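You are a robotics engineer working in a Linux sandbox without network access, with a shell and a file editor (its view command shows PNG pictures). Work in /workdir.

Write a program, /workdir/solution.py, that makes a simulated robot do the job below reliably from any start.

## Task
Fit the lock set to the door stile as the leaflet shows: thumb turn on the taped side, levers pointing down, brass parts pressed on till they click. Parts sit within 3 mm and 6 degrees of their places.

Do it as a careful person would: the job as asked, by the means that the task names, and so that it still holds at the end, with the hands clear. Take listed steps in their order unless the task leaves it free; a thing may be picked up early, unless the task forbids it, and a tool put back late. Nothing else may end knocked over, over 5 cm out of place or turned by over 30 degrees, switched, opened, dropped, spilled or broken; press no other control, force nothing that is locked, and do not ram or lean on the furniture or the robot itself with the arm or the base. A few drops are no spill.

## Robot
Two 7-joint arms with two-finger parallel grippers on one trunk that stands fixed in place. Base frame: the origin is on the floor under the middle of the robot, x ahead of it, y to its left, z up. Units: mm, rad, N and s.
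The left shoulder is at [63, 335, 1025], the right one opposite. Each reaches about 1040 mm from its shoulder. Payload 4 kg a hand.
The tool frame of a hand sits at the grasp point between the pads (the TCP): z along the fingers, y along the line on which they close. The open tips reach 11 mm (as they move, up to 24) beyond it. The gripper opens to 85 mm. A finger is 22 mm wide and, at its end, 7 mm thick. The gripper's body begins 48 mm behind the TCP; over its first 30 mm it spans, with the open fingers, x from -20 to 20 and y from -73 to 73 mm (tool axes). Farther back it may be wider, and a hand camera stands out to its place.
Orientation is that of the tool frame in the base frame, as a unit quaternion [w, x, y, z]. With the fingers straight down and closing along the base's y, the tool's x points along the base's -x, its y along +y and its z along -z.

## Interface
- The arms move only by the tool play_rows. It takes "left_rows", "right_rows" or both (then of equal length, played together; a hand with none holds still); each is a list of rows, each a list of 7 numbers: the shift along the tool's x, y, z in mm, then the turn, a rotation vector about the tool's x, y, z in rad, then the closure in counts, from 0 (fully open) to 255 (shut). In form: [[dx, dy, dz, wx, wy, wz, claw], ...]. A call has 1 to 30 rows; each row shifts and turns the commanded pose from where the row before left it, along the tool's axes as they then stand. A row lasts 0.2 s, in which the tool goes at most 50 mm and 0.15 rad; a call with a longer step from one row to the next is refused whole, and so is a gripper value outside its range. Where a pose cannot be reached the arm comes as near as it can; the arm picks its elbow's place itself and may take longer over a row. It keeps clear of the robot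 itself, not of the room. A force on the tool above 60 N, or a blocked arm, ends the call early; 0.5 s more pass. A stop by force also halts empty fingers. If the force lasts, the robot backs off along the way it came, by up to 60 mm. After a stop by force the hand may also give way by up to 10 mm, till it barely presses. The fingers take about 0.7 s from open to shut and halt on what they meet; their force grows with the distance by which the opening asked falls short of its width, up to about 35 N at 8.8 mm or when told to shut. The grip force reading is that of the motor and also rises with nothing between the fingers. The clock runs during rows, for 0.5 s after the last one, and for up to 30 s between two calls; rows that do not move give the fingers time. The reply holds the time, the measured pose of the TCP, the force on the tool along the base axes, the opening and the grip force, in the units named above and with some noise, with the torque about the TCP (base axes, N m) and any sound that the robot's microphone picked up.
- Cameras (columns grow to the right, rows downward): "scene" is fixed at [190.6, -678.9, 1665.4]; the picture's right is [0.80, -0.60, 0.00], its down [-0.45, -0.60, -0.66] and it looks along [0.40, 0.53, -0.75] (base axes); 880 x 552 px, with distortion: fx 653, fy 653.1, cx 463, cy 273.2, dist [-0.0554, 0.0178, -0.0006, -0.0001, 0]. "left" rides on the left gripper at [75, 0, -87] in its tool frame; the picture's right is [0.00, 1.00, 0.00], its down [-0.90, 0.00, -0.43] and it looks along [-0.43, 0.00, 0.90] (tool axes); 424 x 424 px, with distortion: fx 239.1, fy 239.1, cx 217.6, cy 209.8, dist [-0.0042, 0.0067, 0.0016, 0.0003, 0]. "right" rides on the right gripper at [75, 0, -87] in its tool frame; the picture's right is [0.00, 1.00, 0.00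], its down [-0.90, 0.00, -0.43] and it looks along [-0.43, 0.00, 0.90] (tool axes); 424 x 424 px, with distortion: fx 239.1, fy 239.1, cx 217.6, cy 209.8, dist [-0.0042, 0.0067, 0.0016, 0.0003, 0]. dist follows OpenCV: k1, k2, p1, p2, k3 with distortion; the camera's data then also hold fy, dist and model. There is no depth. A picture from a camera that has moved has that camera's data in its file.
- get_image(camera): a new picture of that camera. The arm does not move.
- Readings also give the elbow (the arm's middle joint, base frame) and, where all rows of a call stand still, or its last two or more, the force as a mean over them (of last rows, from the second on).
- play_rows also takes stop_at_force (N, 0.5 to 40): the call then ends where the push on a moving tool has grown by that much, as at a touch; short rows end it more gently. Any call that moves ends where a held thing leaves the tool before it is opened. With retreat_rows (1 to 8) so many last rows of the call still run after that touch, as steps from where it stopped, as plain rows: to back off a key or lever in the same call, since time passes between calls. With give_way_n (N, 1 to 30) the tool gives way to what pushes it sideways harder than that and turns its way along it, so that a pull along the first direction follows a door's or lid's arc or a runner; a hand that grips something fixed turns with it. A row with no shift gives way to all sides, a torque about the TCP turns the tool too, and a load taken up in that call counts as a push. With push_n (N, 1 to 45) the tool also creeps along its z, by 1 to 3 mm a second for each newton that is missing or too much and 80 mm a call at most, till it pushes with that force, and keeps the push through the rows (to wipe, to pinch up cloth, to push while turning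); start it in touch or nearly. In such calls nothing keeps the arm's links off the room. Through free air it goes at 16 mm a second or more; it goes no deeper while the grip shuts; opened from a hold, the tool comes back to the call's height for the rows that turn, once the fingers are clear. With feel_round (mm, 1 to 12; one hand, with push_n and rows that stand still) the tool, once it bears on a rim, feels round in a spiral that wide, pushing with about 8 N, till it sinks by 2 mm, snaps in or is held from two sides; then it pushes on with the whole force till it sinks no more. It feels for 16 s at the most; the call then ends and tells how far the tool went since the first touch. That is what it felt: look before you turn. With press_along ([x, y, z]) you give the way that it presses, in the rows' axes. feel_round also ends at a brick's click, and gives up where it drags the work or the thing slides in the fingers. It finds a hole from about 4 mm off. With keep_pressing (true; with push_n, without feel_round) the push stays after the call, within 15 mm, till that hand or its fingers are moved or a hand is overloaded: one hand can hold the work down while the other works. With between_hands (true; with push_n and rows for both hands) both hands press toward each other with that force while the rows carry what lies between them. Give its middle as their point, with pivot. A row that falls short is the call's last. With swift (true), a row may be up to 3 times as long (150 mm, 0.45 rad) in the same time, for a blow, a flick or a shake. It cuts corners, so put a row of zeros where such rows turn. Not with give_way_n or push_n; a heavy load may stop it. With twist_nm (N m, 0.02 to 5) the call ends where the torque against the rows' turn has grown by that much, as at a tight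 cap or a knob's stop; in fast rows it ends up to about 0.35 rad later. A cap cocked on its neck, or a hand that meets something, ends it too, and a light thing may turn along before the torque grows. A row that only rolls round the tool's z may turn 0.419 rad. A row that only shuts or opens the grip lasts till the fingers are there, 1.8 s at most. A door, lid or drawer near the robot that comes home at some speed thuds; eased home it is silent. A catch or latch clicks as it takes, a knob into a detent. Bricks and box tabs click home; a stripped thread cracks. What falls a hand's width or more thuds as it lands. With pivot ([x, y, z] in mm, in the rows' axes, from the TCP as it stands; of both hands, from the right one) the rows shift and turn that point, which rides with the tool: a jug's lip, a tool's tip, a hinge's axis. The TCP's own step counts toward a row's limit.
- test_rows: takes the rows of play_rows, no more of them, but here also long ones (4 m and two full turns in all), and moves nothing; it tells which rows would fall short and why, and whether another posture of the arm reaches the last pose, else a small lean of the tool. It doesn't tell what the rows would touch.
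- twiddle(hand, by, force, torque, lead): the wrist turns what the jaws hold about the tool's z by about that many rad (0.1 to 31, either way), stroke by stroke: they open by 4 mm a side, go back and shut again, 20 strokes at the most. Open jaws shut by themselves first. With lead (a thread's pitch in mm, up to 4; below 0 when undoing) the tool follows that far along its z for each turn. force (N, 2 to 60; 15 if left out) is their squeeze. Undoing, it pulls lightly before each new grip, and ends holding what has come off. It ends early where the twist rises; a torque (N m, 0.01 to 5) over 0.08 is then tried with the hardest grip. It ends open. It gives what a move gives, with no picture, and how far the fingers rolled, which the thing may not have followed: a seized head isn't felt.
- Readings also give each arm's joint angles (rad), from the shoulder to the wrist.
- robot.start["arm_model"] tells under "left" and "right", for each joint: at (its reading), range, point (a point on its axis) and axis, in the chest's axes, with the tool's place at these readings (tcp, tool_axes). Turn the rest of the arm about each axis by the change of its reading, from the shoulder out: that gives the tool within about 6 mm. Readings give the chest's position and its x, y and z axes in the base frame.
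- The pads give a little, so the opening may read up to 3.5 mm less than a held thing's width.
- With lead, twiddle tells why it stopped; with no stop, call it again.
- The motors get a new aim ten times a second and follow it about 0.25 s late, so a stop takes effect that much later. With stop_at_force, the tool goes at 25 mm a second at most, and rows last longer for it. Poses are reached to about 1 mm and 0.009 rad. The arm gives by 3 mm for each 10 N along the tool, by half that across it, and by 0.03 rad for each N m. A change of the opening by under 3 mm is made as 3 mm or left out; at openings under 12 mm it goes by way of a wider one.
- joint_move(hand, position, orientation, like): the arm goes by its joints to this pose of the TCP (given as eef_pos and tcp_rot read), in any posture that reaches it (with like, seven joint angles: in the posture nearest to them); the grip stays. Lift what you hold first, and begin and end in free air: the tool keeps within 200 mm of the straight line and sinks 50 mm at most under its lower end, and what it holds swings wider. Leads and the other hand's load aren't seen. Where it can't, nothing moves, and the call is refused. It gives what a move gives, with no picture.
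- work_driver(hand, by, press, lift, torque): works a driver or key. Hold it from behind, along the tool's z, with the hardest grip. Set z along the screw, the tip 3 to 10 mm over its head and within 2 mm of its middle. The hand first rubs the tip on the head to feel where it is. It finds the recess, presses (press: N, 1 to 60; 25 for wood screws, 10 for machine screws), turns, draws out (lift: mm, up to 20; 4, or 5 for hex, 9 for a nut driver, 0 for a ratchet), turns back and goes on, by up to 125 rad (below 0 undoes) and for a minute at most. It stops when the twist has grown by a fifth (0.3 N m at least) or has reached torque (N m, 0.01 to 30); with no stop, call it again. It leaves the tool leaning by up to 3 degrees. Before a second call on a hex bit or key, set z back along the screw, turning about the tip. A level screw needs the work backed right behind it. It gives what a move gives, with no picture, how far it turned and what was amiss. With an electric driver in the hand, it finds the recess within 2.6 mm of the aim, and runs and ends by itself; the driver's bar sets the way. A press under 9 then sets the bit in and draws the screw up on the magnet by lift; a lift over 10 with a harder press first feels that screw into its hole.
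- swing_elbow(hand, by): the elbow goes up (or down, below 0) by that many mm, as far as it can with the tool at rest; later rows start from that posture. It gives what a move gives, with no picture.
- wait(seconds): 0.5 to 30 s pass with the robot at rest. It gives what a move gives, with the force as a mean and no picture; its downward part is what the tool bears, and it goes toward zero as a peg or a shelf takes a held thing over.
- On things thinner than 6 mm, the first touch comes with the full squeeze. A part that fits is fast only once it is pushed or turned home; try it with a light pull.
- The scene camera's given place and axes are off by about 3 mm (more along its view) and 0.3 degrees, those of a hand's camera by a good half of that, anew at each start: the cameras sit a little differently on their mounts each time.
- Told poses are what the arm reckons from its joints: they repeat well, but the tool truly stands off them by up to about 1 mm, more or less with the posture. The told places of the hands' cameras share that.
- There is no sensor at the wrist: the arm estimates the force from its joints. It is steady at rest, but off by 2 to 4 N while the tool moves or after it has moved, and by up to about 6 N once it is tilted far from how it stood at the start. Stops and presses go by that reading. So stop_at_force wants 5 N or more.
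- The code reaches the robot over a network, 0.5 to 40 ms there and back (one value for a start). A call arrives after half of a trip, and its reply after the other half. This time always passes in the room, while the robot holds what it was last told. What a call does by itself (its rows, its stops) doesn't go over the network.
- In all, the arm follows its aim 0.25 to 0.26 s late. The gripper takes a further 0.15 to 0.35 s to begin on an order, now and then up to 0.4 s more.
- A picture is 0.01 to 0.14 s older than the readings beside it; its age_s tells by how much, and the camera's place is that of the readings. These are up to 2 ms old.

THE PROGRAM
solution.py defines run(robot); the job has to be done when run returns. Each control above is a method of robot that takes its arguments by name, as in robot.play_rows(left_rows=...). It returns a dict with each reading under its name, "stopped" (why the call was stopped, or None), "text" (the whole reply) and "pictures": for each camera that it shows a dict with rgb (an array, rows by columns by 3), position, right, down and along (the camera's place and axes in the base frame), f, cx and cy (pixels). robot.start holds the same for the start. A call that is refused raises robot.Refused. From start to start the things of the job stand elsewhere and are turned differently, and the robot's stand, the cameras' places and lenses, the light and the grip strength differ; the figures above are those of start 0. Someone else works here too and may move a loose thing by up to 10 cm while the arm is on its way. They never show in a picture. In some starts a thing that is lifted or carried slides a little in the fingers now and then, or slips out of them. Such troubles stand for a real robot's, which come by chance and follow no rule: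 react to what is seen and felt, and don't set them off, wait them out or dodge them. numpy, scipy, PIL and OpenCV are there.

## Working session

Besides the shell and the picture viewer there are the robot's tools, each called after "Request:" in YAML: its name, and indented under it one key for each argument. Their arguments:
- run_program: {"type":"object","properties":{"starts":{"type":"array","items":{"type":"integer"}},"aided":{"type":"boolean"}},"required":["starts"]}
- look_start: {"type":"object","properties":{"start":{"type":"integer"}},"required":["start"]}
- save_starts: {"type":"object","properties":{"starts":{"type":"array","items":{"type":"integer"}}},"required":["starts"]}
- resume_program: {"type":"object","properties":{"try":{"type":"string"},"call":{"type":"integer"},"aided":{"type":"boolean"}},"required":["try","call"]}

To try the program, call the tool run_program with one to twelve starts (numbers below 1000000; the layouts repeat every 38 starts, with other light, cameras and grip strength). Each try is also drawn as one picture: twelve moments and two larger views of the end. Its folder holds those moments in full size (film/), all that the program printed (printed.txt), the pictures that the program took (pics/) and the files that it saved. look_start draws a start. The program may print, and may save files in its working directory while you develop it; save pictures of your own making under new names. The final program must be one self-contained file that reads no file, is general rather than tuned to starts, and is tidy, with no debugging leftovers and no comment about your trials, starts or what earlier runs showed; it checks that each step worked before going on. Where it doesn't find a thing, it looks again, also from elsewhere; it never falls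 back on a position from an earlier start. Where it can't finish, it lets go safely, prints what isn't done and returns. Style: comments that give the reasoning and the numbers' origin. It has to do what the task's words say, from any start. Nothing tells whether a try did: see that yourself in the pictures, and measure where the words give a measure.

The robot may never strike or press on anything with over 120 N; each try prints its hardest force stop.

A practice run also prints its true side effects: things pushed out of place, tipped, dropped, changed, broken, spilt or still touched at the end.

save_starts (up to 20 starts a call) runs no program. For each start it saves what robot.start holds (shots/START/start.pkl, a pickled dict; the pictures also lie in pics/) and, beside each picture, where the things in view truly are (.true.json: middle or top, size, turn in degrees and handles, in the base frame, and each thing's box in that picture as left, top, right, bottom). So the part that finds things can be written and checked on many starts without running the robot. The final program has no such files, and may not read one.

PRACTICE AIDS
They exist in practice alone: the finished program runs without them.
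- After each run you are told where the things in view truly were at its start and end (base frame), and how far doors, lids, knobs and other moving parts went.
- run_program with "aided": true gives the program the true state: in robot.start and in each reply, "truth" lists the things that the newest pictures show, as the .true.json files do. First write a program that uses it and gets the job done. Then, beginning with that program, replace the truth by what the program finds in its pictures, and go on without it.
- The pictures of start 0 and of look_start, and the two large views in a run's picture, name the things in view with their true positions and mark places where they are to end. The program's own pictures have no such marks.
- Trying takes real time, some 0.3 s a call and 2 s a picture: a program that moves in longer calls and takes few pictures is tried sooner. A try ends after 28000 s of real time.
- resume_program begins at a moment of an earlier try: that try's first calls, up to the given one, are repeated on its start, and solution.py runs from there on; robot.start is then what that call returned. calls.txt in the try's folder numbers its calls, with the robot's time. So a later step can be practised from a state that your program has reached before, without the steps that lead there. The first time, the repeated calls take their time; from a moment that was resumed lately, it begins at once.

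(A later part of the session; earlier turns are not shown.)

```bash
cd /workdir; wc src/*.py; ls runs | tail -15
```

```text
    81    253   1851 src/a_geom.py
   274   1758  12875 src/c_vision.py
   133   1135   7015 src/d_models.py
   517   3211  26312 src/e_arm.py
   200   1454  10879 src/f_find.py
   154   1263   8580 src/g_parts.py
   171   1018   8814 src/h_bench.py
   134    962   7570 src/i_plan.py
    70    537   3778 src/i_watch.py
   366   1801  16140 src/j_job.py
  2100  13392 103814 total
019_start1
019_start3
019_start5
020_start500
020_start501
020_start502
020_start503
020_start504
020_start505
020_start506
020_start507
020_start508
020_start509
020_start510
020_start511
```

```bash
cd /workdir; cat src/j_job.py
```

```text
# ---------------------------------------------------------------------------
# The job.
# ---------------------------------------------------------------------------

LEFT, RIGHT = 1, -1  # the faces of the stile; the tape is on the right one


class Step:
    """A part's place in the stile's frame, its number in the leaflet and the spindle that it goes over."""

    def __init__(self, number, title, place, over=None):
        self.number, self.title, self.place, self.over = number, title, place, over
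        self.side = int(np.sign(round(place[1, 3])))
        self.kind = title.removeprefix("left ").removeprefix("right ")


# The lock's forend lies under the 3 mm faceplate, a lever on its 10 mm rose.
STEPS = [Step(2, "lock", shift(z=-3)),
         Step(3, "long spindle", seat(RIGHT, LEVER_X) @ shift(z=-HALF_THICK)),
         Step(3, "short spindle", seat(RIGHT, TURN_X) @ shift(z=-HALF_THICK)),
         Step(4, "faceplate", np.eye(4)),
         Step(5, "indicator", seat(LEFT, TURN_X), "short spindle"),
         Step(6, "thumb turn", seat(RIGHT, TURN_X), "short spindle"),
         Step(7, "right rose", seat(RIGHT, LEVER_X), "long spindle"),
         Step(7, "left rose", seat(LEFT, LEVER_X), "long spindle"),
         Step(8, "right lever", seat(RIGHT, LEVER_X) @ shift(z=10), "long spindle"),
         Step(8, "left lever", seat(LEFT, LEVER_X) @ shift(z=10), "long spindle")]


class Job:
    def __init__(self, robot):
        self.rig = Rig(robot)
        self.bench = Bench(self.rig)
        self.parts = {}  # by step

    # -- holding --

    def grasp(self, part, arm, grip, at):
        """Shut the fingers on a part that is `at` a pose."""
        arm.open_to(0)
        arm.rest()
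        if not arm.holds(grip.width) and (grip.reach is grip.T or arm.width < grip.width):
            raise Trouble(f"the fingers shut to {arm.width:.0f} mm, not to {grip.width:.0f}")
        # The pads centre the part and square it up; only its place along them is as it was seen.
        off = inv(arm.at) @ at @ grip.T
        part.arm, part.grip = arm, grip
        self.note_hold(part, shift(off[0, 3], 0, off[2, 3]) @ turn(Y, rotvec(off)[1]) @ inv(grip.T))

    def note_hold(self, part, held):
        part.held, part.arm.load = held, placed(held, part.kind.balls)

    def check_hold(self, part):
        if not part.arm.holds(part.grip.width):
            raise Trouble("it slipped out of the fingers")

    def let_go(self, arm, width):
        arm.open_to(width + LEEWAY)
        arm.load = np.zeros((0, 4))
        arm.withdraw()

    # -- from the bench to a hand --

    def pick(self, part, planner):
        """Take a part up, unless a closer look shows that it no longer lies as planned for."""
        plan = planner.pick(part.at)
        if plan is None:
            raise Trouble("no hand can get at it")
        _, arm, grip, T = plan
        part.failures.append((arm, grip))
        arm.other.park()
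        arm.withdraw()
        arm.open_to(OPEN)
        arm.travel(T @ shift(z=-HOVER), approach(T, NEAR, 0))
        for distance in (NEAR, 0):
            self.bench.refresh(arm.look(), part, anew=distance > 0)
            if part.at is None:
                return
            planned = T
            T = min((part.at @ like @ grip.reach for like in part.kind.turns), key=lambda pose_: gap(pose_, planned)[1])
            length, angle = gap(T, planned)
            if length > 25 or angle > 0.4 or np.isinf(planner.way_down(arm, T, grip)):
                return
            arm.open_to(grip.width + LEEWAY)
            arm.glide(T @ shift(z=-NEAR))
        if arm.creep(T, 8) and arm.creep(T, 8) and gap(arm.at, T)[0] > 2.5:
            raise Trouble("the fingers met something")
        arm.settle(T, 0.8)
        self.grasp(part, arm, grip, T @ inv(grip.T))
        part.failures.pop()
        self.bench.forget(part)
        # Straight up first: the lock stands 32 mm deep in its holder.
        arm.glide(shift(z=45) @ T, step=10)
        arm.withdraw()
        self.check_hold(part)

    def hand_over(self, part, meeting):
        _, tool, like, grip = meeting
        giver, taker, width = part.arm, part.arm.other, part.grip.width
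        taker.park()
        giver.travel(tool, approach(tool, 70))
        T = giver.at @ part.held @ like @ grip.T
        taker.open_to(OPEN)
        taker.travel(T @ shift(z=-80), [T])
        self.check_hold(part)
        # The taker goes by what its own camera sees, as the two arms disagree by up to 2 mm.
        at = held_pose(part, taker.look(), giver.at, (2, 2, 2, 1.5, 1.5, 1.5), []) @ like
        taker.open_to(grip.width + LEEWAY)
        taker.glide(at @ grip.T @ shift(z=-50))
        if taker.creep(at @ grip.T, 8) and taker.creep(at @ grip.T, 8):
            raise Trouble("the taking hand met something")
        taker.settle(at @ grip.T, 0.8)
        self.grasp(part, taker, grip, at)
        giver.haven, taker.haven = tool @ shift(z=-70), taker.aimed
        self.let_go(giver, width)
        giver.park()

    def set_down(self, part, planner):
        arm, grip = part.arm, part.grip
        lie, spot, T = planner.relay(arm, grip)
        arm.other.park()
        arm.travel(T @ shift(z=-HOVER), approach(T, NEAR, 0))
        T = T @ inv(grip.T) @ inv(part.held)
        arm.glide(shift(z=25) @ T)
        if arm.creep(shift(z=-1) @ T):
            arm.creep(shift(z=-1) @ T)
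        part.arm, part.misses = None, 0
        self.bench.lay(part, lie, spot)
        self.let_go(arm, grip.width)

    # -- from the hand to its place --

    def touch(self, part, frame, beyond):
        """Creep with the finger tips up to the button of a part at `frame` (stile's frame), and `beyond`.

        Returns the arm and the way that it goes.
        """
        arm, T = touch_pose(self.bench, part, frame)
        route = [self.bench.stile @ pose(80 * frame[:3, 2]) @ T, self.bench.stile @ T]
        arm.withdraw()
        arm.open_to(OPEN)
        if not len(arm.other.load):
            arm.make_way(route)
        arm.travel(route[0], route[1:])
        T, way = stile_in(self.bench, [arm.look()]) @ T, -(self.bench.stile @ frame)[:3, 2]
        arm.open_to(part.kind.button[1])
        arm.settle(pose(-(part.kind.short + 12) * way) @ T, 0.8)
        arm.tare()
        if not (arm.creep(pose(beyond * way) @ T, 10) and arm.creep(pose(beyond * way) @ T, 10)) and beyond <= 0:
            arm.settle(pose(beyond * way) @ T, 0.5)
        return arm, way

    def back_up(self, spindle, arm):
        """Hold finger tips at a spindle's end, since a light touch slides it through the lock."""
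        self.touch(spindle, spindle.place if works_on(arm, spindle.place) else spindle.place @ UPSIDE_DOWN, beyond=-0.3)

    def press_home(self, part, arm, way):
        """Push till it clicks, which the parts do at 15 to 30 N."""
        for force in (24, 38):
            if "snap" not in self.rig.heard:
                arm.push(way, force)
        part.clicked |= "snap" in self.rig.heard

    def line_up(self, part, goal):
        """Hold a part just before its place; returns that place as the holding arm sees it."""
        arm, kind, stile = part.arm, part.kind, self.bench.stile

        def tool(height):
            return stile @ goal @ shift(z=height) @ inv(part.held)

        def look():
            view = arm.look()
            view.screens.append((kind.model, arm.at @ part.held))
            self.check_hold(part)
            return view

        route = [tool(height) for height in (kind.entry + STAND_OFF, kind.entry, kind.short)]
        arm.other.park()
        arm.travel(shift(y=arm.side * kind.peek) @ route[0], route[1:])
        views = [look()]
        arm.haven = route[0]
        arm.glide(route[0])
        watch(self.bench, arm.other, part, route[1] @ part.held, lambda way: abs(way @ route[1][:3, 1]), route[1:])
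        for height in (kind.entry + STAND_OFF, kind.entry):
            arm.glide(tool(height))
            views.append(look())
            stile, across = stile_in(self.bench, views), arm.other.look()
            # The stile is in both hands' pictures, and ties the one to the other.
            seen = stile_in(self.bench, [across], [hand_screen(arm), (kind.model, arm.at @ part.held)])
            hand = seen @ inv(stile) @ arm.at
            self.note_hold(part, inv(hand) @ held_pose(part, across, hand, (1.5, 0.25, 1.5, 0.4, 2, 0.4), [(STILE, seen)]))
        return stile @ goal

    def insert(self, part, step, goal):
        arm, kind = part.arm, part.kind
        place = self.line_up(part, goal)
        way = -place[:3, 2]

        def height():
            return (inv(place) @ arm.at @ part.held)[2, 3]

        def advanced(to):
            return pose((height() - to) * way) @ arm.aimed

        part.misses += 1
        # After a slide the fingers may stand further forward; what they can't push in is pressed later.
        short = next((h for h in kind.short + np.arange(5) if self.rig.room.gap(placed(
            self.bench.stile @ goal @ shift(z=h) @ inv(part.held), hand_balls(part.grip.width)), skip=[part]) > -1), None)
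        if short is None:
            raise Trouble("it has slid too far in the fingers")
        if step.over and not any(other.over == step.over and other.side != step.side and other.kind != "rose"
                                 and self.parts[other].done for other in STEPS):
            self.back_up(self.bench.all(step.over)[0], arm.other)
        arm.settle(place @ shift(z=kind.entry) @ inv(part.held))
        arm.tare()
        self.rig.heard.clear()
        reached, feels = np.inf, 0
        for _ in range(10):
            arm.creep(advanced(short or -3))
            if height() < short + 4:
                break
            # A stop with no headway since the last one is a rim, and not the wandering force reading.
            if height() > reached - 1:
                feels += 1
                if feels > 3 or np.linalg.norm((inv(place) @ arm.at @ part.held)[:2, 3]) > 4:
                    break
                arm.rub(way, 8, feel_round=3)
            reached = height()
        if height() > short + 4:
            raise Trouble("it doesn't go in")
        if short:
            arm.glide(advanced(short))
        elif kind.clicks:
            self.press_home(part, arm, way)
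        else:
            arm.push(way, 10)
        part.pressed, part.misses = not short, 0
        self.bench.fix(part, goal)
        self.let_go(arm, part.grip.width)

    def secure(self, part):
        """See whether a part is at its place; if not quite, push it the rest of the way with the finger tips."""
        out, silent = stands_out(self.bench, part), part.kind.clicks and not part.clicked
        if part.pressed and abs(out) < 2 + 0.4 * min(part.misses, 3) and not (silent and part.misses < 4):
            if silent:
                print(f"The {part.kind.name} sits in its place, but no click was heard.")
            part.done = True
            return
        if part.misses > 4:
            raise Trouble("it doesn't go home")
        part.misses += 1
        self.rig.heard.clear()
        # A spindle that has gone in too far is pushed back from its other end.
        overshot = out < -2 and "spindle" in part.kind.name
        arm, way = self.touch(part, part.place @ UPSIDE_DOWN if overshot else part.place, beyond=3 if part.kind.clicks else 0)
        if part.kind.clicks:
            self.press_home(part, arm, way)
        if part.kind.clicks and not part.clicked:
            # It rests on a rim: the faceplate has only half a millimetre of room a side.
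            arm.rub(way, 10, circling=2.5)
            self.press_home(part, arm, way)
        part.pressed = True
        arm.withdraw()

    # -- steps --

    def share_out(self):
        """Of two like parts, a rose is best taken on its own side, a lever on the other."""
        for step in STEPS:
            side = -step.side if step.kind == "lever" else step.side
            spare = [part for part in self.bench.all(step.kind) if part not in self.parts.values()]
            self.parts[step] = max(spare, key=lambda part: 0 if part.at is None else side * (part.at - self.bench.stile)[1, 3])

    def next_step(self):
        """In the leaflet's order; within one of its numbers, first the part that lies nearest the stile,
        before the other one is in the way."""
        def order(step):
            at = self.parts[step].at
            return step.number, 0 if at is None else np.linalg.norm((at - self.bench.stile)[:2, 3])
        return min((step for step in STEPS if not self.parts[step].done), key=order, default=None)

    def advance(self, part, step, planner):
        """Do the next thing that the part needs."""
        if part.place is not None:
            self.secure(part)
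        elif part.arm is None and part.at is None:
            self.bench.find(part)
        elif part.arm is None:
            self.pick(part, planner)
        elif part.misses > 1:
            self.set_down(part, planner)
        elif (part.arm, part.grip) in planner.finals:
            self.insert(part, step, planner.way_in(part.arm, part.grip)[1])
        elif planner.meeting(part.arm, part.grip):
            self.hand_over(part, planner.meeting(part.arm, part.grip))
        else:
            self.set_down(part, planner)

    def recover(self, part, step):
        """After trouble: note whether the part is still held, and get the hands into free air."""
        if part.arm is not None:
            arm = part.arm
            arm.rest()
            if not arm.holds(part.grip.width):
                at = inv(self.bench.stile) @ arm.at @ part.held
                part.arm, part.last, part.fallen, part.misses = None, arm.at[:3, 3], True, 0
                if gap(at, step.place)[0] < part.kind.entry:
                    self.bench.fix(part, min((step.place @ like for like in part.kind.turns), key=lambda T: gap(T, at)[1]))
        for arm in self.rig.arms:
            if arm is part.arm:
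                arm.withdraw()
            else:
                self.let_go(arm, arm.width if arm.claw == 255 else arm.width - LEEWAY)

    def mind_pops(self):
        """A pop is a brass part coming loose: all that can have done so are to be seen to again."""
        if "pop" in self.rig.sounds:
            levers = [step.side for step in STEPS if step.kind == "lever" and self.parts[step].place is not None]
            for step in STEPS:
                if step.over and not (step.kind == "rose" and step.side in levers):
                    self.parts[step].pressed = self.parts[step].done = False
                    self.parts[step].misses = 0
        self.rig.sounds.clear()

    def do(self, step):
        part = self.parts[step]
        planner, troubles = Planner(self.bench, part, step.place), []
        for _ in range(40):
            try:
                self.advance(part, step, planner)
            except Lost:
                self.bench.unfix(part)
            except Trouble as trouble:
                troubles.append(str(trouble))
                print(f"{step.title}: {trouble}")
                self.recover(part, step)
            if part.done:
                return
            if len(troubles) > 9 or troubles[-2:] == ["it wasn't found"] * 2:
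                break
        if part.arm is not None:
            self.set_down(part, planner)
        raise Trouble(f"the {step.title} couldn't be fitted")

    def finish(self):
        """Take the hands out of the way."""
        for arm in self.rig.arms:
            try:
                arm.park()
            except Trouble as trouble:
                print(trouble)


def run(robot):
    job = Job(robot)
    try:
        job.bench.survey()
        job.share_out()
        for _ in range(2 * len(STEPS)):
            if job.next_step():
                job.do(job.next_step())
                job.mind_pops()
    except Trouble as trouble:
        print(f"Stopped: {trouble}")
    job.finish()
    undone = [step.title for step in STEPS if step not in job.parts or not job.parts[step].done]
    print("Not done: " + ", ".join(undone) if undone else "The lock set is fitted.")
```

```bash
cd /workdir; cat src/e_arm.py
```

```text
# ---------------------------------------------------------------------------
# Moving.  The robot doesn't keep clear of the room, so postures are chosen here.
# ---------------------------------------------------------------------------

# Link lengths and joint ranges (less a margin) from the robot's arm model.
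UPPER_ARM, FOREARM, HAND_LENGTH = 420.8, 314.4, 309.5
JOINT_RANGE = np.array([2.95, 2.1, 2.95, 2.45, 2.95, 1.97, 2.95])
OPEN = 85.0
OPEN_BALLS = hand_balls(OPEN)
TOUCH = 6.0  # N; the force reading wanders by up to 4 N while the tool moves
SLIP = "left the tool"  # how the robot words a stop for a part that has slipped out


class Trouble(Exception):
    """Something didn't go as planned; the message says what."""


class Lost(Exception):
    """A part isn't seen at its place."""


def cheapest(options):
    """The least of tuples that begin with a cost, or None if none is finite."""
    return min((option for option in options if np.isfinite(option[0])), key=lambda option: option[0], default=None)


def eyes_round(point, distance, rises):
    """Places at a distance from a point: at each rise (degrees) a ring of them, about 25 degrees apart."""
    return [(rise, point + distance * apply(roll @ turn(Y, -rise * DEG), X))
            for rise in rises for roll in rolls(max(1, 4 * round(4 * np.cos(rise * DEG) + 0.4)))]


def placed(T, balls):
    return np.column_stack([apply(T, balls[:, :3]), balls[:, 3]])


def between(balls, others):
    """The least gap from each set of balls (..., n, 4) to other balls (m, 4)."""
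    gaps = (cdist(balls[..., :3].reshape(-1, 3), others[:, :3]) - others[:, 3]).min(1)
    return (gaps.reshape(balls.shape[:-1]) - balls[..., 3]).min(-1)


class Room:
    """What stands about, as each thing's boxes and rods."""

    def __init__(self):
        self.things = {}
        self.top = np.zeros(2), np.zeros(2)  # the middle and the half sizes of the bench's top

    def put(self, key, model, T):
        solids = [solid for solid in model if not isinstance(solid, Mark)]
        frames = [inv(T @ solid.frame @ pose((solid.low + solid.high) / 2))[:3] for solid in solids]
        self.things[key] = (np.array(frames), np.array([(solid.high - solid.low) / 2 for solid in solids]),
                            np.array([isinstance(solid, Rod) for solid in solids]))

    def remove(self, key):
        self.things.pop(key, None)

    def gap(self, balls, skip=()):
        """The least gap from each set of balls (..., n, 4) to any thing but those in `skip`."""
        frames, halves, rods = map(np.concatenate, zip(*(self.things[key] for key in self.things if key not in skip)))
        local = balls[..., :3] @ frames[:, :, :3].reshape(-1, 3).T + frames[:, :, 3].ravel()
        local = np.abs(local.reshape(*balls.shape[:-1], -1, 3))
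        local[..., rods, 0], local[..., rods, 1] = np.hypot(local[..., rods, 0], local[..., rods, 1]), 0
        out = local - halves
        gaps = np.linalg.norm(np.maximum(out, 0), axis=-1) + np.minimum(out.max(-1), 0)
        return (gaps.min(-1) - balls[..., 3]).min(-1)

    def overhang(self, points):
        """How far points lie beyond the bench's edge (below 0: within it)."""
        return (np.abs(points[..., :2] - self.top[0]) - self.top[1]).max(-1)

    def tightness(self, route, widths, part):
        """What it costs to have the hand at these poses and openings; inf where it would touch anything.

        Only the fingers may be at the part, and they may come close to other things too.
        """
        least = 10.0
        for T, width in itertools.product(route, widths):
            least = min(least, self.gap(placed(T, palm_balls(width))))
            if least < 0 or self.gap(placed(T, finger_balls(width)), skip=[part]) < 0:
                return np.inf
        return 0.3 * (10 - least)


def roll_pitch_roll(R):
    """Both ways to write rotations as turns about z, y and z."""
    angles = np.column_stack([np.arctan2(R[:, 1, 2], R[:, 0, 2]), np.arccos(np.clip(R[:, 2, 2], -1, 1)),
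                              np.arctan2(R[:, 2, 1], -R[:, 2, 0])])
    return angles, (angles * (1, -1, 1) + (0, np.pi, 0)) % (2 * np.pi) - np.pi


class Arm:
    def __init__(self, rig, name):
        self.rig, self.name = rig, name
        self.side = 1 if name == "left" else -1
        self.model, self.chest = rig.reading["arm_model"][name], np.array(rig.reading["chest position"])
        self.shoulder = self.chest + (60, self.side * 330, 0)
        # The two arms are mirror images: their roll joints count the opposite way.
        self.signs = np.array([-1, 1, 1, 1, 1, 1, 1]) if name == "left" else np.array([1, 1, -1, 1, -1, 1, -1])
        self.aimed = self.at  # rows add to the commanded pose, which isn't reported
        self.haven = self.at  # the pose in free air from which the hand last went in among things
        self.trail = [self.joints]  # the postures that it has swung through
        self.refused = []  # and those to which the robot wouldn't go
        self.idle_force = np.zeros(3)
        self.claw = 0
        self.load = np.zeros((0, 4))  # balls round what the hand holds, in the tool frame
        self.told_mount = self.mount = None
        # High on the arm's own side, where it is out of the way.
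        self.parking = pose((380, self.side * 390, 1150)) @ turn(Z, 0.5 * self.side) @ aim((0, 0, 0), -Z, -X)

    @property
    def other(self):
        return self.rig.arm(-self.side)

    @property
    def at(self):
        w, x, y, z = self.rig.reading[self.name + "_tcp_rot"]
        return pose(self.rig.reading[self.name + "_eef_pos"], Rotation.from_quat([x, y, z, w]).as_matrix())

    @property
    def joints(self):
        return np.array(self.rig.reading[self.name + "_joint angles"])

    @property
    def width(self):
        return float(np.clip(self.rig.reading[self.name + "_gripper_width"], 0, OPEN))

    @property
    def force(self):
        return np.array(self.rig.reading[self.name + "_ft_force"])

    def holds(self, width):
        """The pads give a little, so the opening may read up to 3.5 mm less than a held thing's width."""
        return width - 3.8 < self.width < width + 1.6

    # -- kinematics --

    def chain(self, joints):
        """For rows of joint angles: a point on each joint's axis, the axes, and the tool's pose."""
        turned = np.atleast_2d(joints) - self.model["at"]
        ways = unit(self.model["axis"])
        turns = Rotation.from_rotvec((turned[..., None] * ways).reshape(-1, 3)).as_matrix().reshape(-1, 7, 3, 3)
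        R, t = np.tile(np.eye(3), (len(turned), 1, 1)), np.tile(self.chest, (len(turned), 1))
        points, axes = [], []
        for joint, point in enumerate(np.array(self.model["point"])):
            points.append(R @ point + t)
            axes.append(R @ ways[joint])
            R = R @ turns[:, joint]
            t = points[-1] - R @ point
        tool = np.tile(np.eye(4), (len(turned), 1, 1))
        tool[:, :3, :3], tool[:, :3, 3] = R @ np.transpose(self.model["tool_axes"]), R @ self.model["tcp"] + t
        return np.stack(points, 1), np.stack(axes, 1), tool

    def follow(self, joints, T):
        """From each row of joint angles, the nearest that reaches T, and whether it does."""
        for _ in range(6):
            points, axes, tool = self.chain(joints)
            # Turns are weighed by 200 mm, so that they count about as much as shifts.
            twist = Rotation.from_matrix(T[:3, :3] @ tool[:, :3, :3].transpose(0, 2, 1)).as_rotvec()
            miss = np.hstack([T[:3, 3] - tool[:, :3, 3], 200 * twist])
            reached = np.linalg.norm(miss, axis=1) < 1
            if reached.all():
                break
            J = np.dstack([np.cross(axes, tool[:, None, :3, 3] - points), 200 * axes])
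            pull = np.linalg.solve(J.transpose(0, 2, 1) @ J + 25 * np.eye(6), miss[..., None])
            joints = joints + np.clip((J @ pull)[..., 0], -0.4, 0.4)
        # A straight elbow or wrist is singular, and the robot won't swing through it.
        return joints, reached & np.all(np.abs(joints) < JOINT_RANGE, axis=1) & (joints[:, 3] > 0.3) & (joints[:, 5] > 0.2)

    def postures(self, T):
        """Joint angles that reach T, for elbow places from inboard over upright to level outboard.

        They are solved for an ideal shoulder, elbow and wrist, then refined on the arm's model.
        """
        span = apply(T, (0, 0, -HAND_LENGTH)) - self.shoulder
        length = np.linalg.norm(span)
        if not 260 < length < UPPER_ARM + FOREARM - 4:
            return np.zeros((0, 7))
        way, along = span / length, (UPPER_ARM ** 2 - FOREARM ** 2 + length ** 2) / (2 * length)
        up = unit(Z - way * way[2])
        swing = np.arange(-40, 91, 20)[:, None] * DEG
        elbow = along * way + np.sqrt(UPPER_ARM ** 2 - along ** 2) * (
            np.cos(swing) * up + np.sin(swing) * self.side * np.cross(up, way))
        upper, fore = unit(elbow), unit(span - elbow)
        hinge, bend = unit(np.cross(upper, fore)), np.arccos((upper * fore).sum(1))
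        forward, backward = roll_pitch_roll(np.stack([np.cross(hinge, upper), hinge, upper], -1))
        shoulder = np.where(np.abs(forward[:, :1]) < 2.2, forward, backward)  # so that it faces the bench
        wrist = roll_pitch_roll(np.stack([np.cross(hinge, fore), hinge, fore], 1) @ (T[:3, :3] * (-1, -1, 1)))[0]
        found, good = self.follow(np.column_stack([shoulder, bend, wrist]) * self.signs, T)
        return found[good]

    def body(self, joints, carried):
        """Balls round the arm, and the `carried` ones (tool frame), for each row of joint angles."""
        points, _, tool = self.chain(joints)
        shoulder, elbow, wrist = points[:, 1:2], points[:, 3:4], points[:, 5:6]
        share = np.array([0.4, 0.6, 0.8, 1.0])[:, None]
        centres = [shoulder + share * (elbow - shoulder), elbow + share * (wrist - elbow),
                   tool[:, None, :3, 3] + carried[:, :3] @ tool[:, :3, :3].transpose(0, 2, 1)]
        radii = np.r_[55, 55, 62, 72, 50, 50, 52, 62, carried[:, 3]]
        return np.dstack([np.concatenate(centres, 1), np.tile(radii, (len(tool), 1))])

    # -- orders --

    def play(self, rows, **options):
        """Play rows of six numbers; returns whether a touch that was asked for ended them."""
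        for first in range(0, len(rows), 30):
            part = [[float(v) for v in row] + [self.claw] for row in rows[first:first + 30]]
            stopped = self.rig.order(self, "play_rows", **{self.name + "_rows": part}, **options)
            if stopped and not options and SLIP not in stopped:
                raise Trouble(f"the {self.name} arm was {stopped}")
            if stopped or "push_n" in options:
                self.aimed = self.at
                return True
            for row in part:
                self.aimed = self.aimed @ shift(*row[:3]) @ turn(row[3:6])
        return False

    def glide(self, T, step=25.0, **options):
        """Go straight to T, by at most `step` mm and a like angle per row."""
        length, angle = gap(self.aimed, T)
        n = int(np.ceil(max(length / step, angle / (0.004 * step), 1)))
        poses = [blend(self.aimed, T, i / n) for i in range(n + 1)]
        moves = [inv(a) @ b for a, b in zip(poses, poses[1:])]
        return self.play([np.r_[move[:3, 3], rotvec(move)] for move in moves], **options)

    def creep(self, T, force=TOUCH):
        """Go slowly to T; returns whether the hand touched something on the way."""
        return self.glide(T, step=4.0, stop_at_force=force)

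    def rest(self, rows=2):
        """Stand still; the force reading is then a mean."""
        self.play(np.zeros((rows, 6)))

    def settle(self, T, tolerance=0.3):
        """Get the TCP to T; joint friction leaves it up to 1 mm off, differently at each nudge."""
        self.glide(T, step=15)
        for _ in range(8):
            error = inv(self.at) @ T
            if np.linalg.norm(error[:3, 3]) < tolerance and np.linalg.norm(rotvec(error)) < 0.004:
                return
            self.play([np.r_[0.8 * np.clip(error[:3, 3], -5, 5), 0.8 * np.clip(rotvec(error), -0.05, 0.05)], np.zeros(6)])
            self.aimed = T
        if gap(self.at, T)[0] > 2:
            raise Trouble(f"the {self.name} arm falls short of {np.round(T[:3, 3])}")

    def tare(self):
        """Note what the force reading shows in free air: up to 6 N, by the posture."""
        self.rest(3)
        self.idle_force = self.force

    def push(self, way, force):
        """Push along `way` (base axes) up to a force, and ease off; the arm gives about 1 mm for 2 N."""
        self.glide(pose((force / 2 + 5) * way) @ self.aimed, step=2, stop_at_force=force)

    def rub(self, way, force, circling=0.0, **options):
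        """Keep a light push along `way`, at rest or going twice round; the robot goes by its raw reading."""
        along, share = way @ self.at[:3, :3], np.linspace(0, 1, 29 if circling else 5)[:, None]
        across = aim((0, 0, 0), along, Y)[:3, :2].T
        path = circling * np.sqrt(np.abs(np.sin(np.pi * share))) * np.sin(4 * np.pi * share + (0, np.pi / 2)) @ across
        self.play(np.pad(np.diff(path, axis=0), ((0, 0), (0, 3))), press_along=along.tolist(),
                  push_n=float(np.clip(force - self.idle_force @ way, 5, 45)), **options)

    def open_to(self, width):
        """0 shuts the fingers with their full force."""
        claw = int(np.clip(round(255 * (1 - width / OPEN)), 0, 255))
        if claw != self.claw:
            self.claw = claw
            self.rest(1)

    def withdraw(self):
        """Go back into free air by the way the hand came; tips that leave a pressed part may pass for a slip."""
        for _ in range(3):
            if gap(self.aimed, self.haven)[0] > 3:
                self.glide(self.haven, step=12)

    def swing(self, T, joints, splits=3):
        """Go straight in joint space, in halves where the swing is wide; False if the robot refuses."""
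        path = self.chain(np.linspace(self.joints, joints, 9))[2]
        stray = path[:, :3, 3] - np.linspace(path[0, :3, 3], path[-1, :3, 3], 9)
        sink = min(path[0, 2, 3], path[-1, 2, 3]) - path[:, 2, 3].min()
        if not splits or (np.linalg.norm(stray, axis=1).max() < 150 and sink < 30):
            x, y, z, w = Rotation.from_matrix(T[:3, :3]).as_quat().tolist()
            try:
                stopped = self.rig.order(self, "joint_move", hand=self.name, position=T[:3, 3].tolist(),
                                         orientation=[w, x, y, z], like=joints.tolist())
            except self.rig.robot.Refused:
                self.refused.append(joints)
                if splits < 2:
                    return False
            else:
                if stopped:
                    raise Trouble(f"the {self.name} arm was {stopped}")
                self.aimed = self.haven = T
                self.trail.append(self.joints)
                return True
        return self.swing(path[4], (self.joints + joints) / 2, splits - 1) and self.swing(T, joints, splits - 1)

    # -- planning --

    def carried(self):
        return np.vstack([hand_balls(self.width), self.load])

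    def surround(self, parked=False):
        """Balls round the robot's two columns and round the other arm, as it is or as it will be parked."""
        columns = np.array([[*(arm.shoulder - z * Z), 60] for arm in self.rig.arms for z in (0, 100, 200)])
        return np.vstack([columns, self.other.parked if parked else self.other.body(self.other.joints, self.other.carried())[0]])

    def parked(self):
        postures = self.postures(self.parking)
        return self.body(postures[np.abs(postures[:, 2]).argmin()], OPEN_BALLS)[0]

    def room(self, joints, carried, surround):
        """The least gap to the room and to the robot itself, per row of joint angles."""
        balls = self.body(joints, carried)
        return np.minimum(self.rig.room.gap(balls), between(balls[:, 1:], surround) - 10)

    def awkwardness(self, joints, route, surround):
        """What it costs to go along the poses in straight moves from each posture (inf: it can't).

        A joint near its end, a nearly straight wrist or elbow, things near the arm and past refusals all count.
        """
        cost = 0.5 * sum((np.linalg.norm(joints - refused, axis=1) < 0.6 for refused in self.refused), np.zeros(len(joints)))
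        for T in route if len(joints) else ():
            joints, good = self.follow(joints, T)
            room = self.room(joints, WRIST_BALLS, surround)
            strain = np.column_stack([np.abs(joints) - (JOINT_RANGE - 0.35), 0.45 - joints[:, 5], 0.55 - joints[:, 3]])
            here = 20 * (np.maximum(strain, 0) ** 2).sum(1) + np.maximum(70 - room, 0) / 25
            cost = np.maximum(cost, np.where(good & (room > 15), here, np.inf))
        return cost

    def across(self, T):
        """What it costs to reach over to the other arm's side."""
        return max(-self.side * T[1, 3] - 100, 0) / 300

    def effort(self, route):
        """The cost of a route in the best posture, with the other arm parked."""
        surround = self.surround(parked=True)
        cost = self.awkwardness(self.postures(route[0]), route, surround).min(initial=np.inf) + self.across(route[0])
        cost += max(80 - between(placed(route[0], OPEN_BALLS), surround), 0) / 10
        return cost + 3 * max(cost - 2.5, 0) ** 2  # near the limit a small correction may be out of reach

    def is_clear(self, path, surround):
        """Whether rows of joint angles keep 30 mm off everything, or what their ends do if that is less."""
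        carried = self.carried()
        tcp, ends = self.chain(path)[2][:, :3, 3], self.room(path[[0, -1]], carried, surround)
        need = np.min([ends[i] - 3 + 0.1 * np.linalg.norm(tcp - tcp[i], axis=1) for i in (0, -1)], axis=0)
        need = np.minimum(need, 30)
        if tcp[:, 0].min() < 150:  # nothing is known of what stands beside and behind the robot
            return False
        return all(np.all(self.room(path[::every], carried, surround) >= need[::every]) for every in (6, 1))

    def stops(self, ends, surround):
        """Postures in free air to go by: those it came by, above or behind the `ends`, and strewn between."""
        chance = self.rig.chance

        def raised(joints, angle):  # a raised shoulder lifts the hand
            return joints - np.sign(joints[:, 1:2]) * angle * np.eye(7)[1]

        stops = self.trail[-6:] + [raised(ends, angle) for angle in (0.15, 0.3, 0.5)]
        for end, far in itertools.product(ends[:2, None], (60, 110, 160, 220)):
            T = self.chain(end)[2][0]
            for moved in (shift(z=far) @ T, T @ shift(z=-far), shift(*chance.normal(size=2) * 70, far) @ T):
                joints, good = self.follow(end, moved)
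                stops.append(joints[good])
        strewn = ends[0] + chance.uniform(0, 1, (200, 1)) * (chance.choice(ends[1:], 200) - ends[0])
        strewn += chance.normal(size=(200, 7)) * chance.uniform(0.1, 0.7, (200, 1))
        stops = np.vstack([*stops, raised(strewn, chance.uniform(0, 0.4, (200, 1)))])
        stops = stops[np.all(np.abs(stops) < JOINT_RANGE, axis=1) & (stops[:, 3] > 0.3) & (stops[:, 5] > 0.2)]
        return stops[self.room(stops, self.carried(), surround) > 35][:100]

    def hazard(self, path):
        """What it adds to the length of a path that a slipping part would fall far, or off the bench."""
        tcp = self.chain(path)[2][:, :3, 3]
        share = np.maximum(tcp[:, 2] - 950, 0) / 150 + 4.0 * (self.rig.room.overhang(tcp) > -40)
        return np.linalg.norm(path[-1] - path[0]) * share.mean() if len(self.load) else 0.0

    def courses(self, goals, costs, surround):
        """Clear courses to the goal postures, the shortest first; legs are checked only as they come up."""
        nodes = np.vstack([self.joints, goals])
        nodes = np.vstack([nodes, self.stops(nodes, surround)])
        lengths, checked = cdist(nodes, nodes) + 0.3, set()
        for tries in range(1000):
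            far, before = dijkstra(lengths, indices=0, return_predecessors=True)
            course = [1 + np.argmin(far[1:1 + len(goals)] + 3 * costs)]
            if np.isinf(far[course[0]]):
                return
            while course[0]:
                course.insert(0, before[course[0]])
            legs = list(zip(course, course[1:]))
            if checked.issuperset(legs):
                yield nodes[course[1:]]
                lengths[legs[-1]] = np.inf
            for a, b in set(legs) - checked:
                path = np.linspace(nodes[a], nodes[b], 3 + int(np.abs(nodes[b] - nodes[a]).max() / 0.05))
                checked |= {(a, b), (b, a)}
                lengths[a, b] += self.hazard(path) * (tries < 500) if self.is_clear(path, surround) else np.inf
                lengths[b, a] = lengths[a, b]

    def travel(self, T, then=(), ask=True):
        """Go to T through free air, in a posture that suits the straight moves to the poses `then`.

        If the way is barred, an idle other arm is asked to leave.
        """
        self.withdraw()
        route, surround = [T, *then], self.surround()
        goals = self.postures(T)
        costs = self.awkwardness(goals, route, surround)
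        if not np.isfinite(costs).any():
            raise Trouble(f"the {self.name} arm can't reach {np.round(T[:3, 3])}")
        length, angle = gap(self.at, T)
        if length < 120 and angle < 0.4:
            path = [self.joints]
            for share in np.linspace(0.2, 1, 5):
                path.append(self.follow(path[-1][None], blend(self.at, T, share))[0][0])
            if self.awkwardness(path[-1][None], route, surround)[0] < costs.min() + 0.4 and self.is_clear(np.array(path), surround):
                self.haven = T
                self.glide(T)
                return
        best = np.argsort(costs + 0.15 * np.abs(goals - self.joints).sum(1))[:min(4, np.isfinite(costs).sum())]
        for attempt in range(4):
            # After a refusal another course is tried, from wherever the arm has got to.
            for *stops, goal in itertools.islice(self.courses(goals[best], costs[best], surround), attempt, attempt + 1):
                if all(self.swing(self.chain(stop)[2][0], stop) for stop in stops) and self.swing(T, goal):
                    return
        if not ask or self.other.claw == 255 or self.other.is_parked:
            raise Trouble(f"the {self.name} arm finds no clear way to {np.round(T[:3, 3])}")
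        self.other.travel(self.other.parking, ask=False)
        self.travel(T, then)

    def make_way(self, route):
        """Send the other arm away if it hinders this one on a route."""
        surround = self.surround()
        if (min(between(placed(T, self.carried()), surround) for T in route) < 30
                or self.awkwardness(self.postures(route[0]), route, surround).min(initial=np.inf) > 1.5):
            self.other.park()

    @property
    def is_parked(self):
        return gap(self.aimed, self.parking)[0] < 3

    def park(self):
        if not self.is_parked:
            self.travel(self.parking)

    # -- the hand's camera --

    def calibrate(self, picture):
        """Find where the camera really sits from a picture of the open fingers."""
        self.told_mount = inv(self.at) @ View(picture).frame
        views = [View(picture, MOUNT)]
        T = scan(OPEN_HAND, np.eye(4), views, spread(4, 4, 7, step=0.5))
        self.mount = inv(fit(OPEN_HAND, T, views, (1.5, 1.5, 2, 0.15, 0.15, 0.15), reach=2.5)[0]) @ MOUNT

    def view(self, picture):
        tool = View(picture).frame @ inv(self.told_mount)
        return View(picture, tool @ self.mount, [(hand_shape(self.width), tool)])

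    def look(self):
        """Pictures are a little older than their poses, so the hand comes to rest first."""
        self.rest()
        return self.view(self.rig.picture(self.name))

    def face(self, point, eyes, avoid=np.zeros((0, 4))):
        """Aim the camera at a point from the best of some eyes (cost, place) that the arm comfortably gets to."""
        self.withdraw()
        self.open_to(OPEN)
        surround, options = np.vstack([self.surround(), avoid]), []
        for cost, eye in sorted(eyes, key=lambda item: item[0]):
            if cheapest(options) and cheapest(options)[0] < cost + 0.7:
                break
            for roll in rolls(8):
                # Tipped by 9 degrees, since the fingers fill the bottom of the picture.
                T = aim(eye, point - eye, Y) @ roll @ turn(X, -9 * DEG) @ inv(self.mount)
                room = min(self.rig.room.gap(placed(T, OPEN_BALLS)), between(placed(T, OPEN_BALLS), surround))
                if room > 35:
                    goals = self.postures(T)
                    costs = self.awkwardness(goals, [T], surround) + 0.1 * np.abs(goals - self.joints).sum(1)
                    options.append((cost + costs.min(initial=np.inf) + self.across(T) + max(70 - room, 0) / 40, T))
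        if not cheapest(options):
            raise Trouble(f"the {self.name} arm can't look at {np.round(point)}")
        self.travel(cheapest(options)[1])


class Rig:
    """The robot with its newest readings."""

    def __init__(self, robot):
        self.robot, self.reading = robot, robot.start
        self.arms = Arm(self, "left"), Arm(self, "right")
        self.room = Room()
        self.heard, self.sounds = [], []
        self.chance = np.random.default_rng(0)

    def arm(self, side):
        return self.arms[0 if side > 0 else 1]

    def order(self, arm, control, **arguments):
        """Returns why the move was stopped, or None."""
        self.reading = getattr(self.robot, control)(**arguments)
        heard = re.findall(r"[a-z]+", str(self.reading.get("heard") or ""))
        self.heard += heard
        self.sounds += heard
        stopped = self.reading["stopped"]
        if stopped:
            arm.aimed = arm.at
            if control == "joint_move":
                arm.haven = arm.at
            if SLIP in stopped and len(arm.load):
                raise Trouble("it slipped out of the fingers")
        return stopped

    def picture(self, camera):
        return self.robot.get_image(camera=camera)["pictures"][camera]
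```

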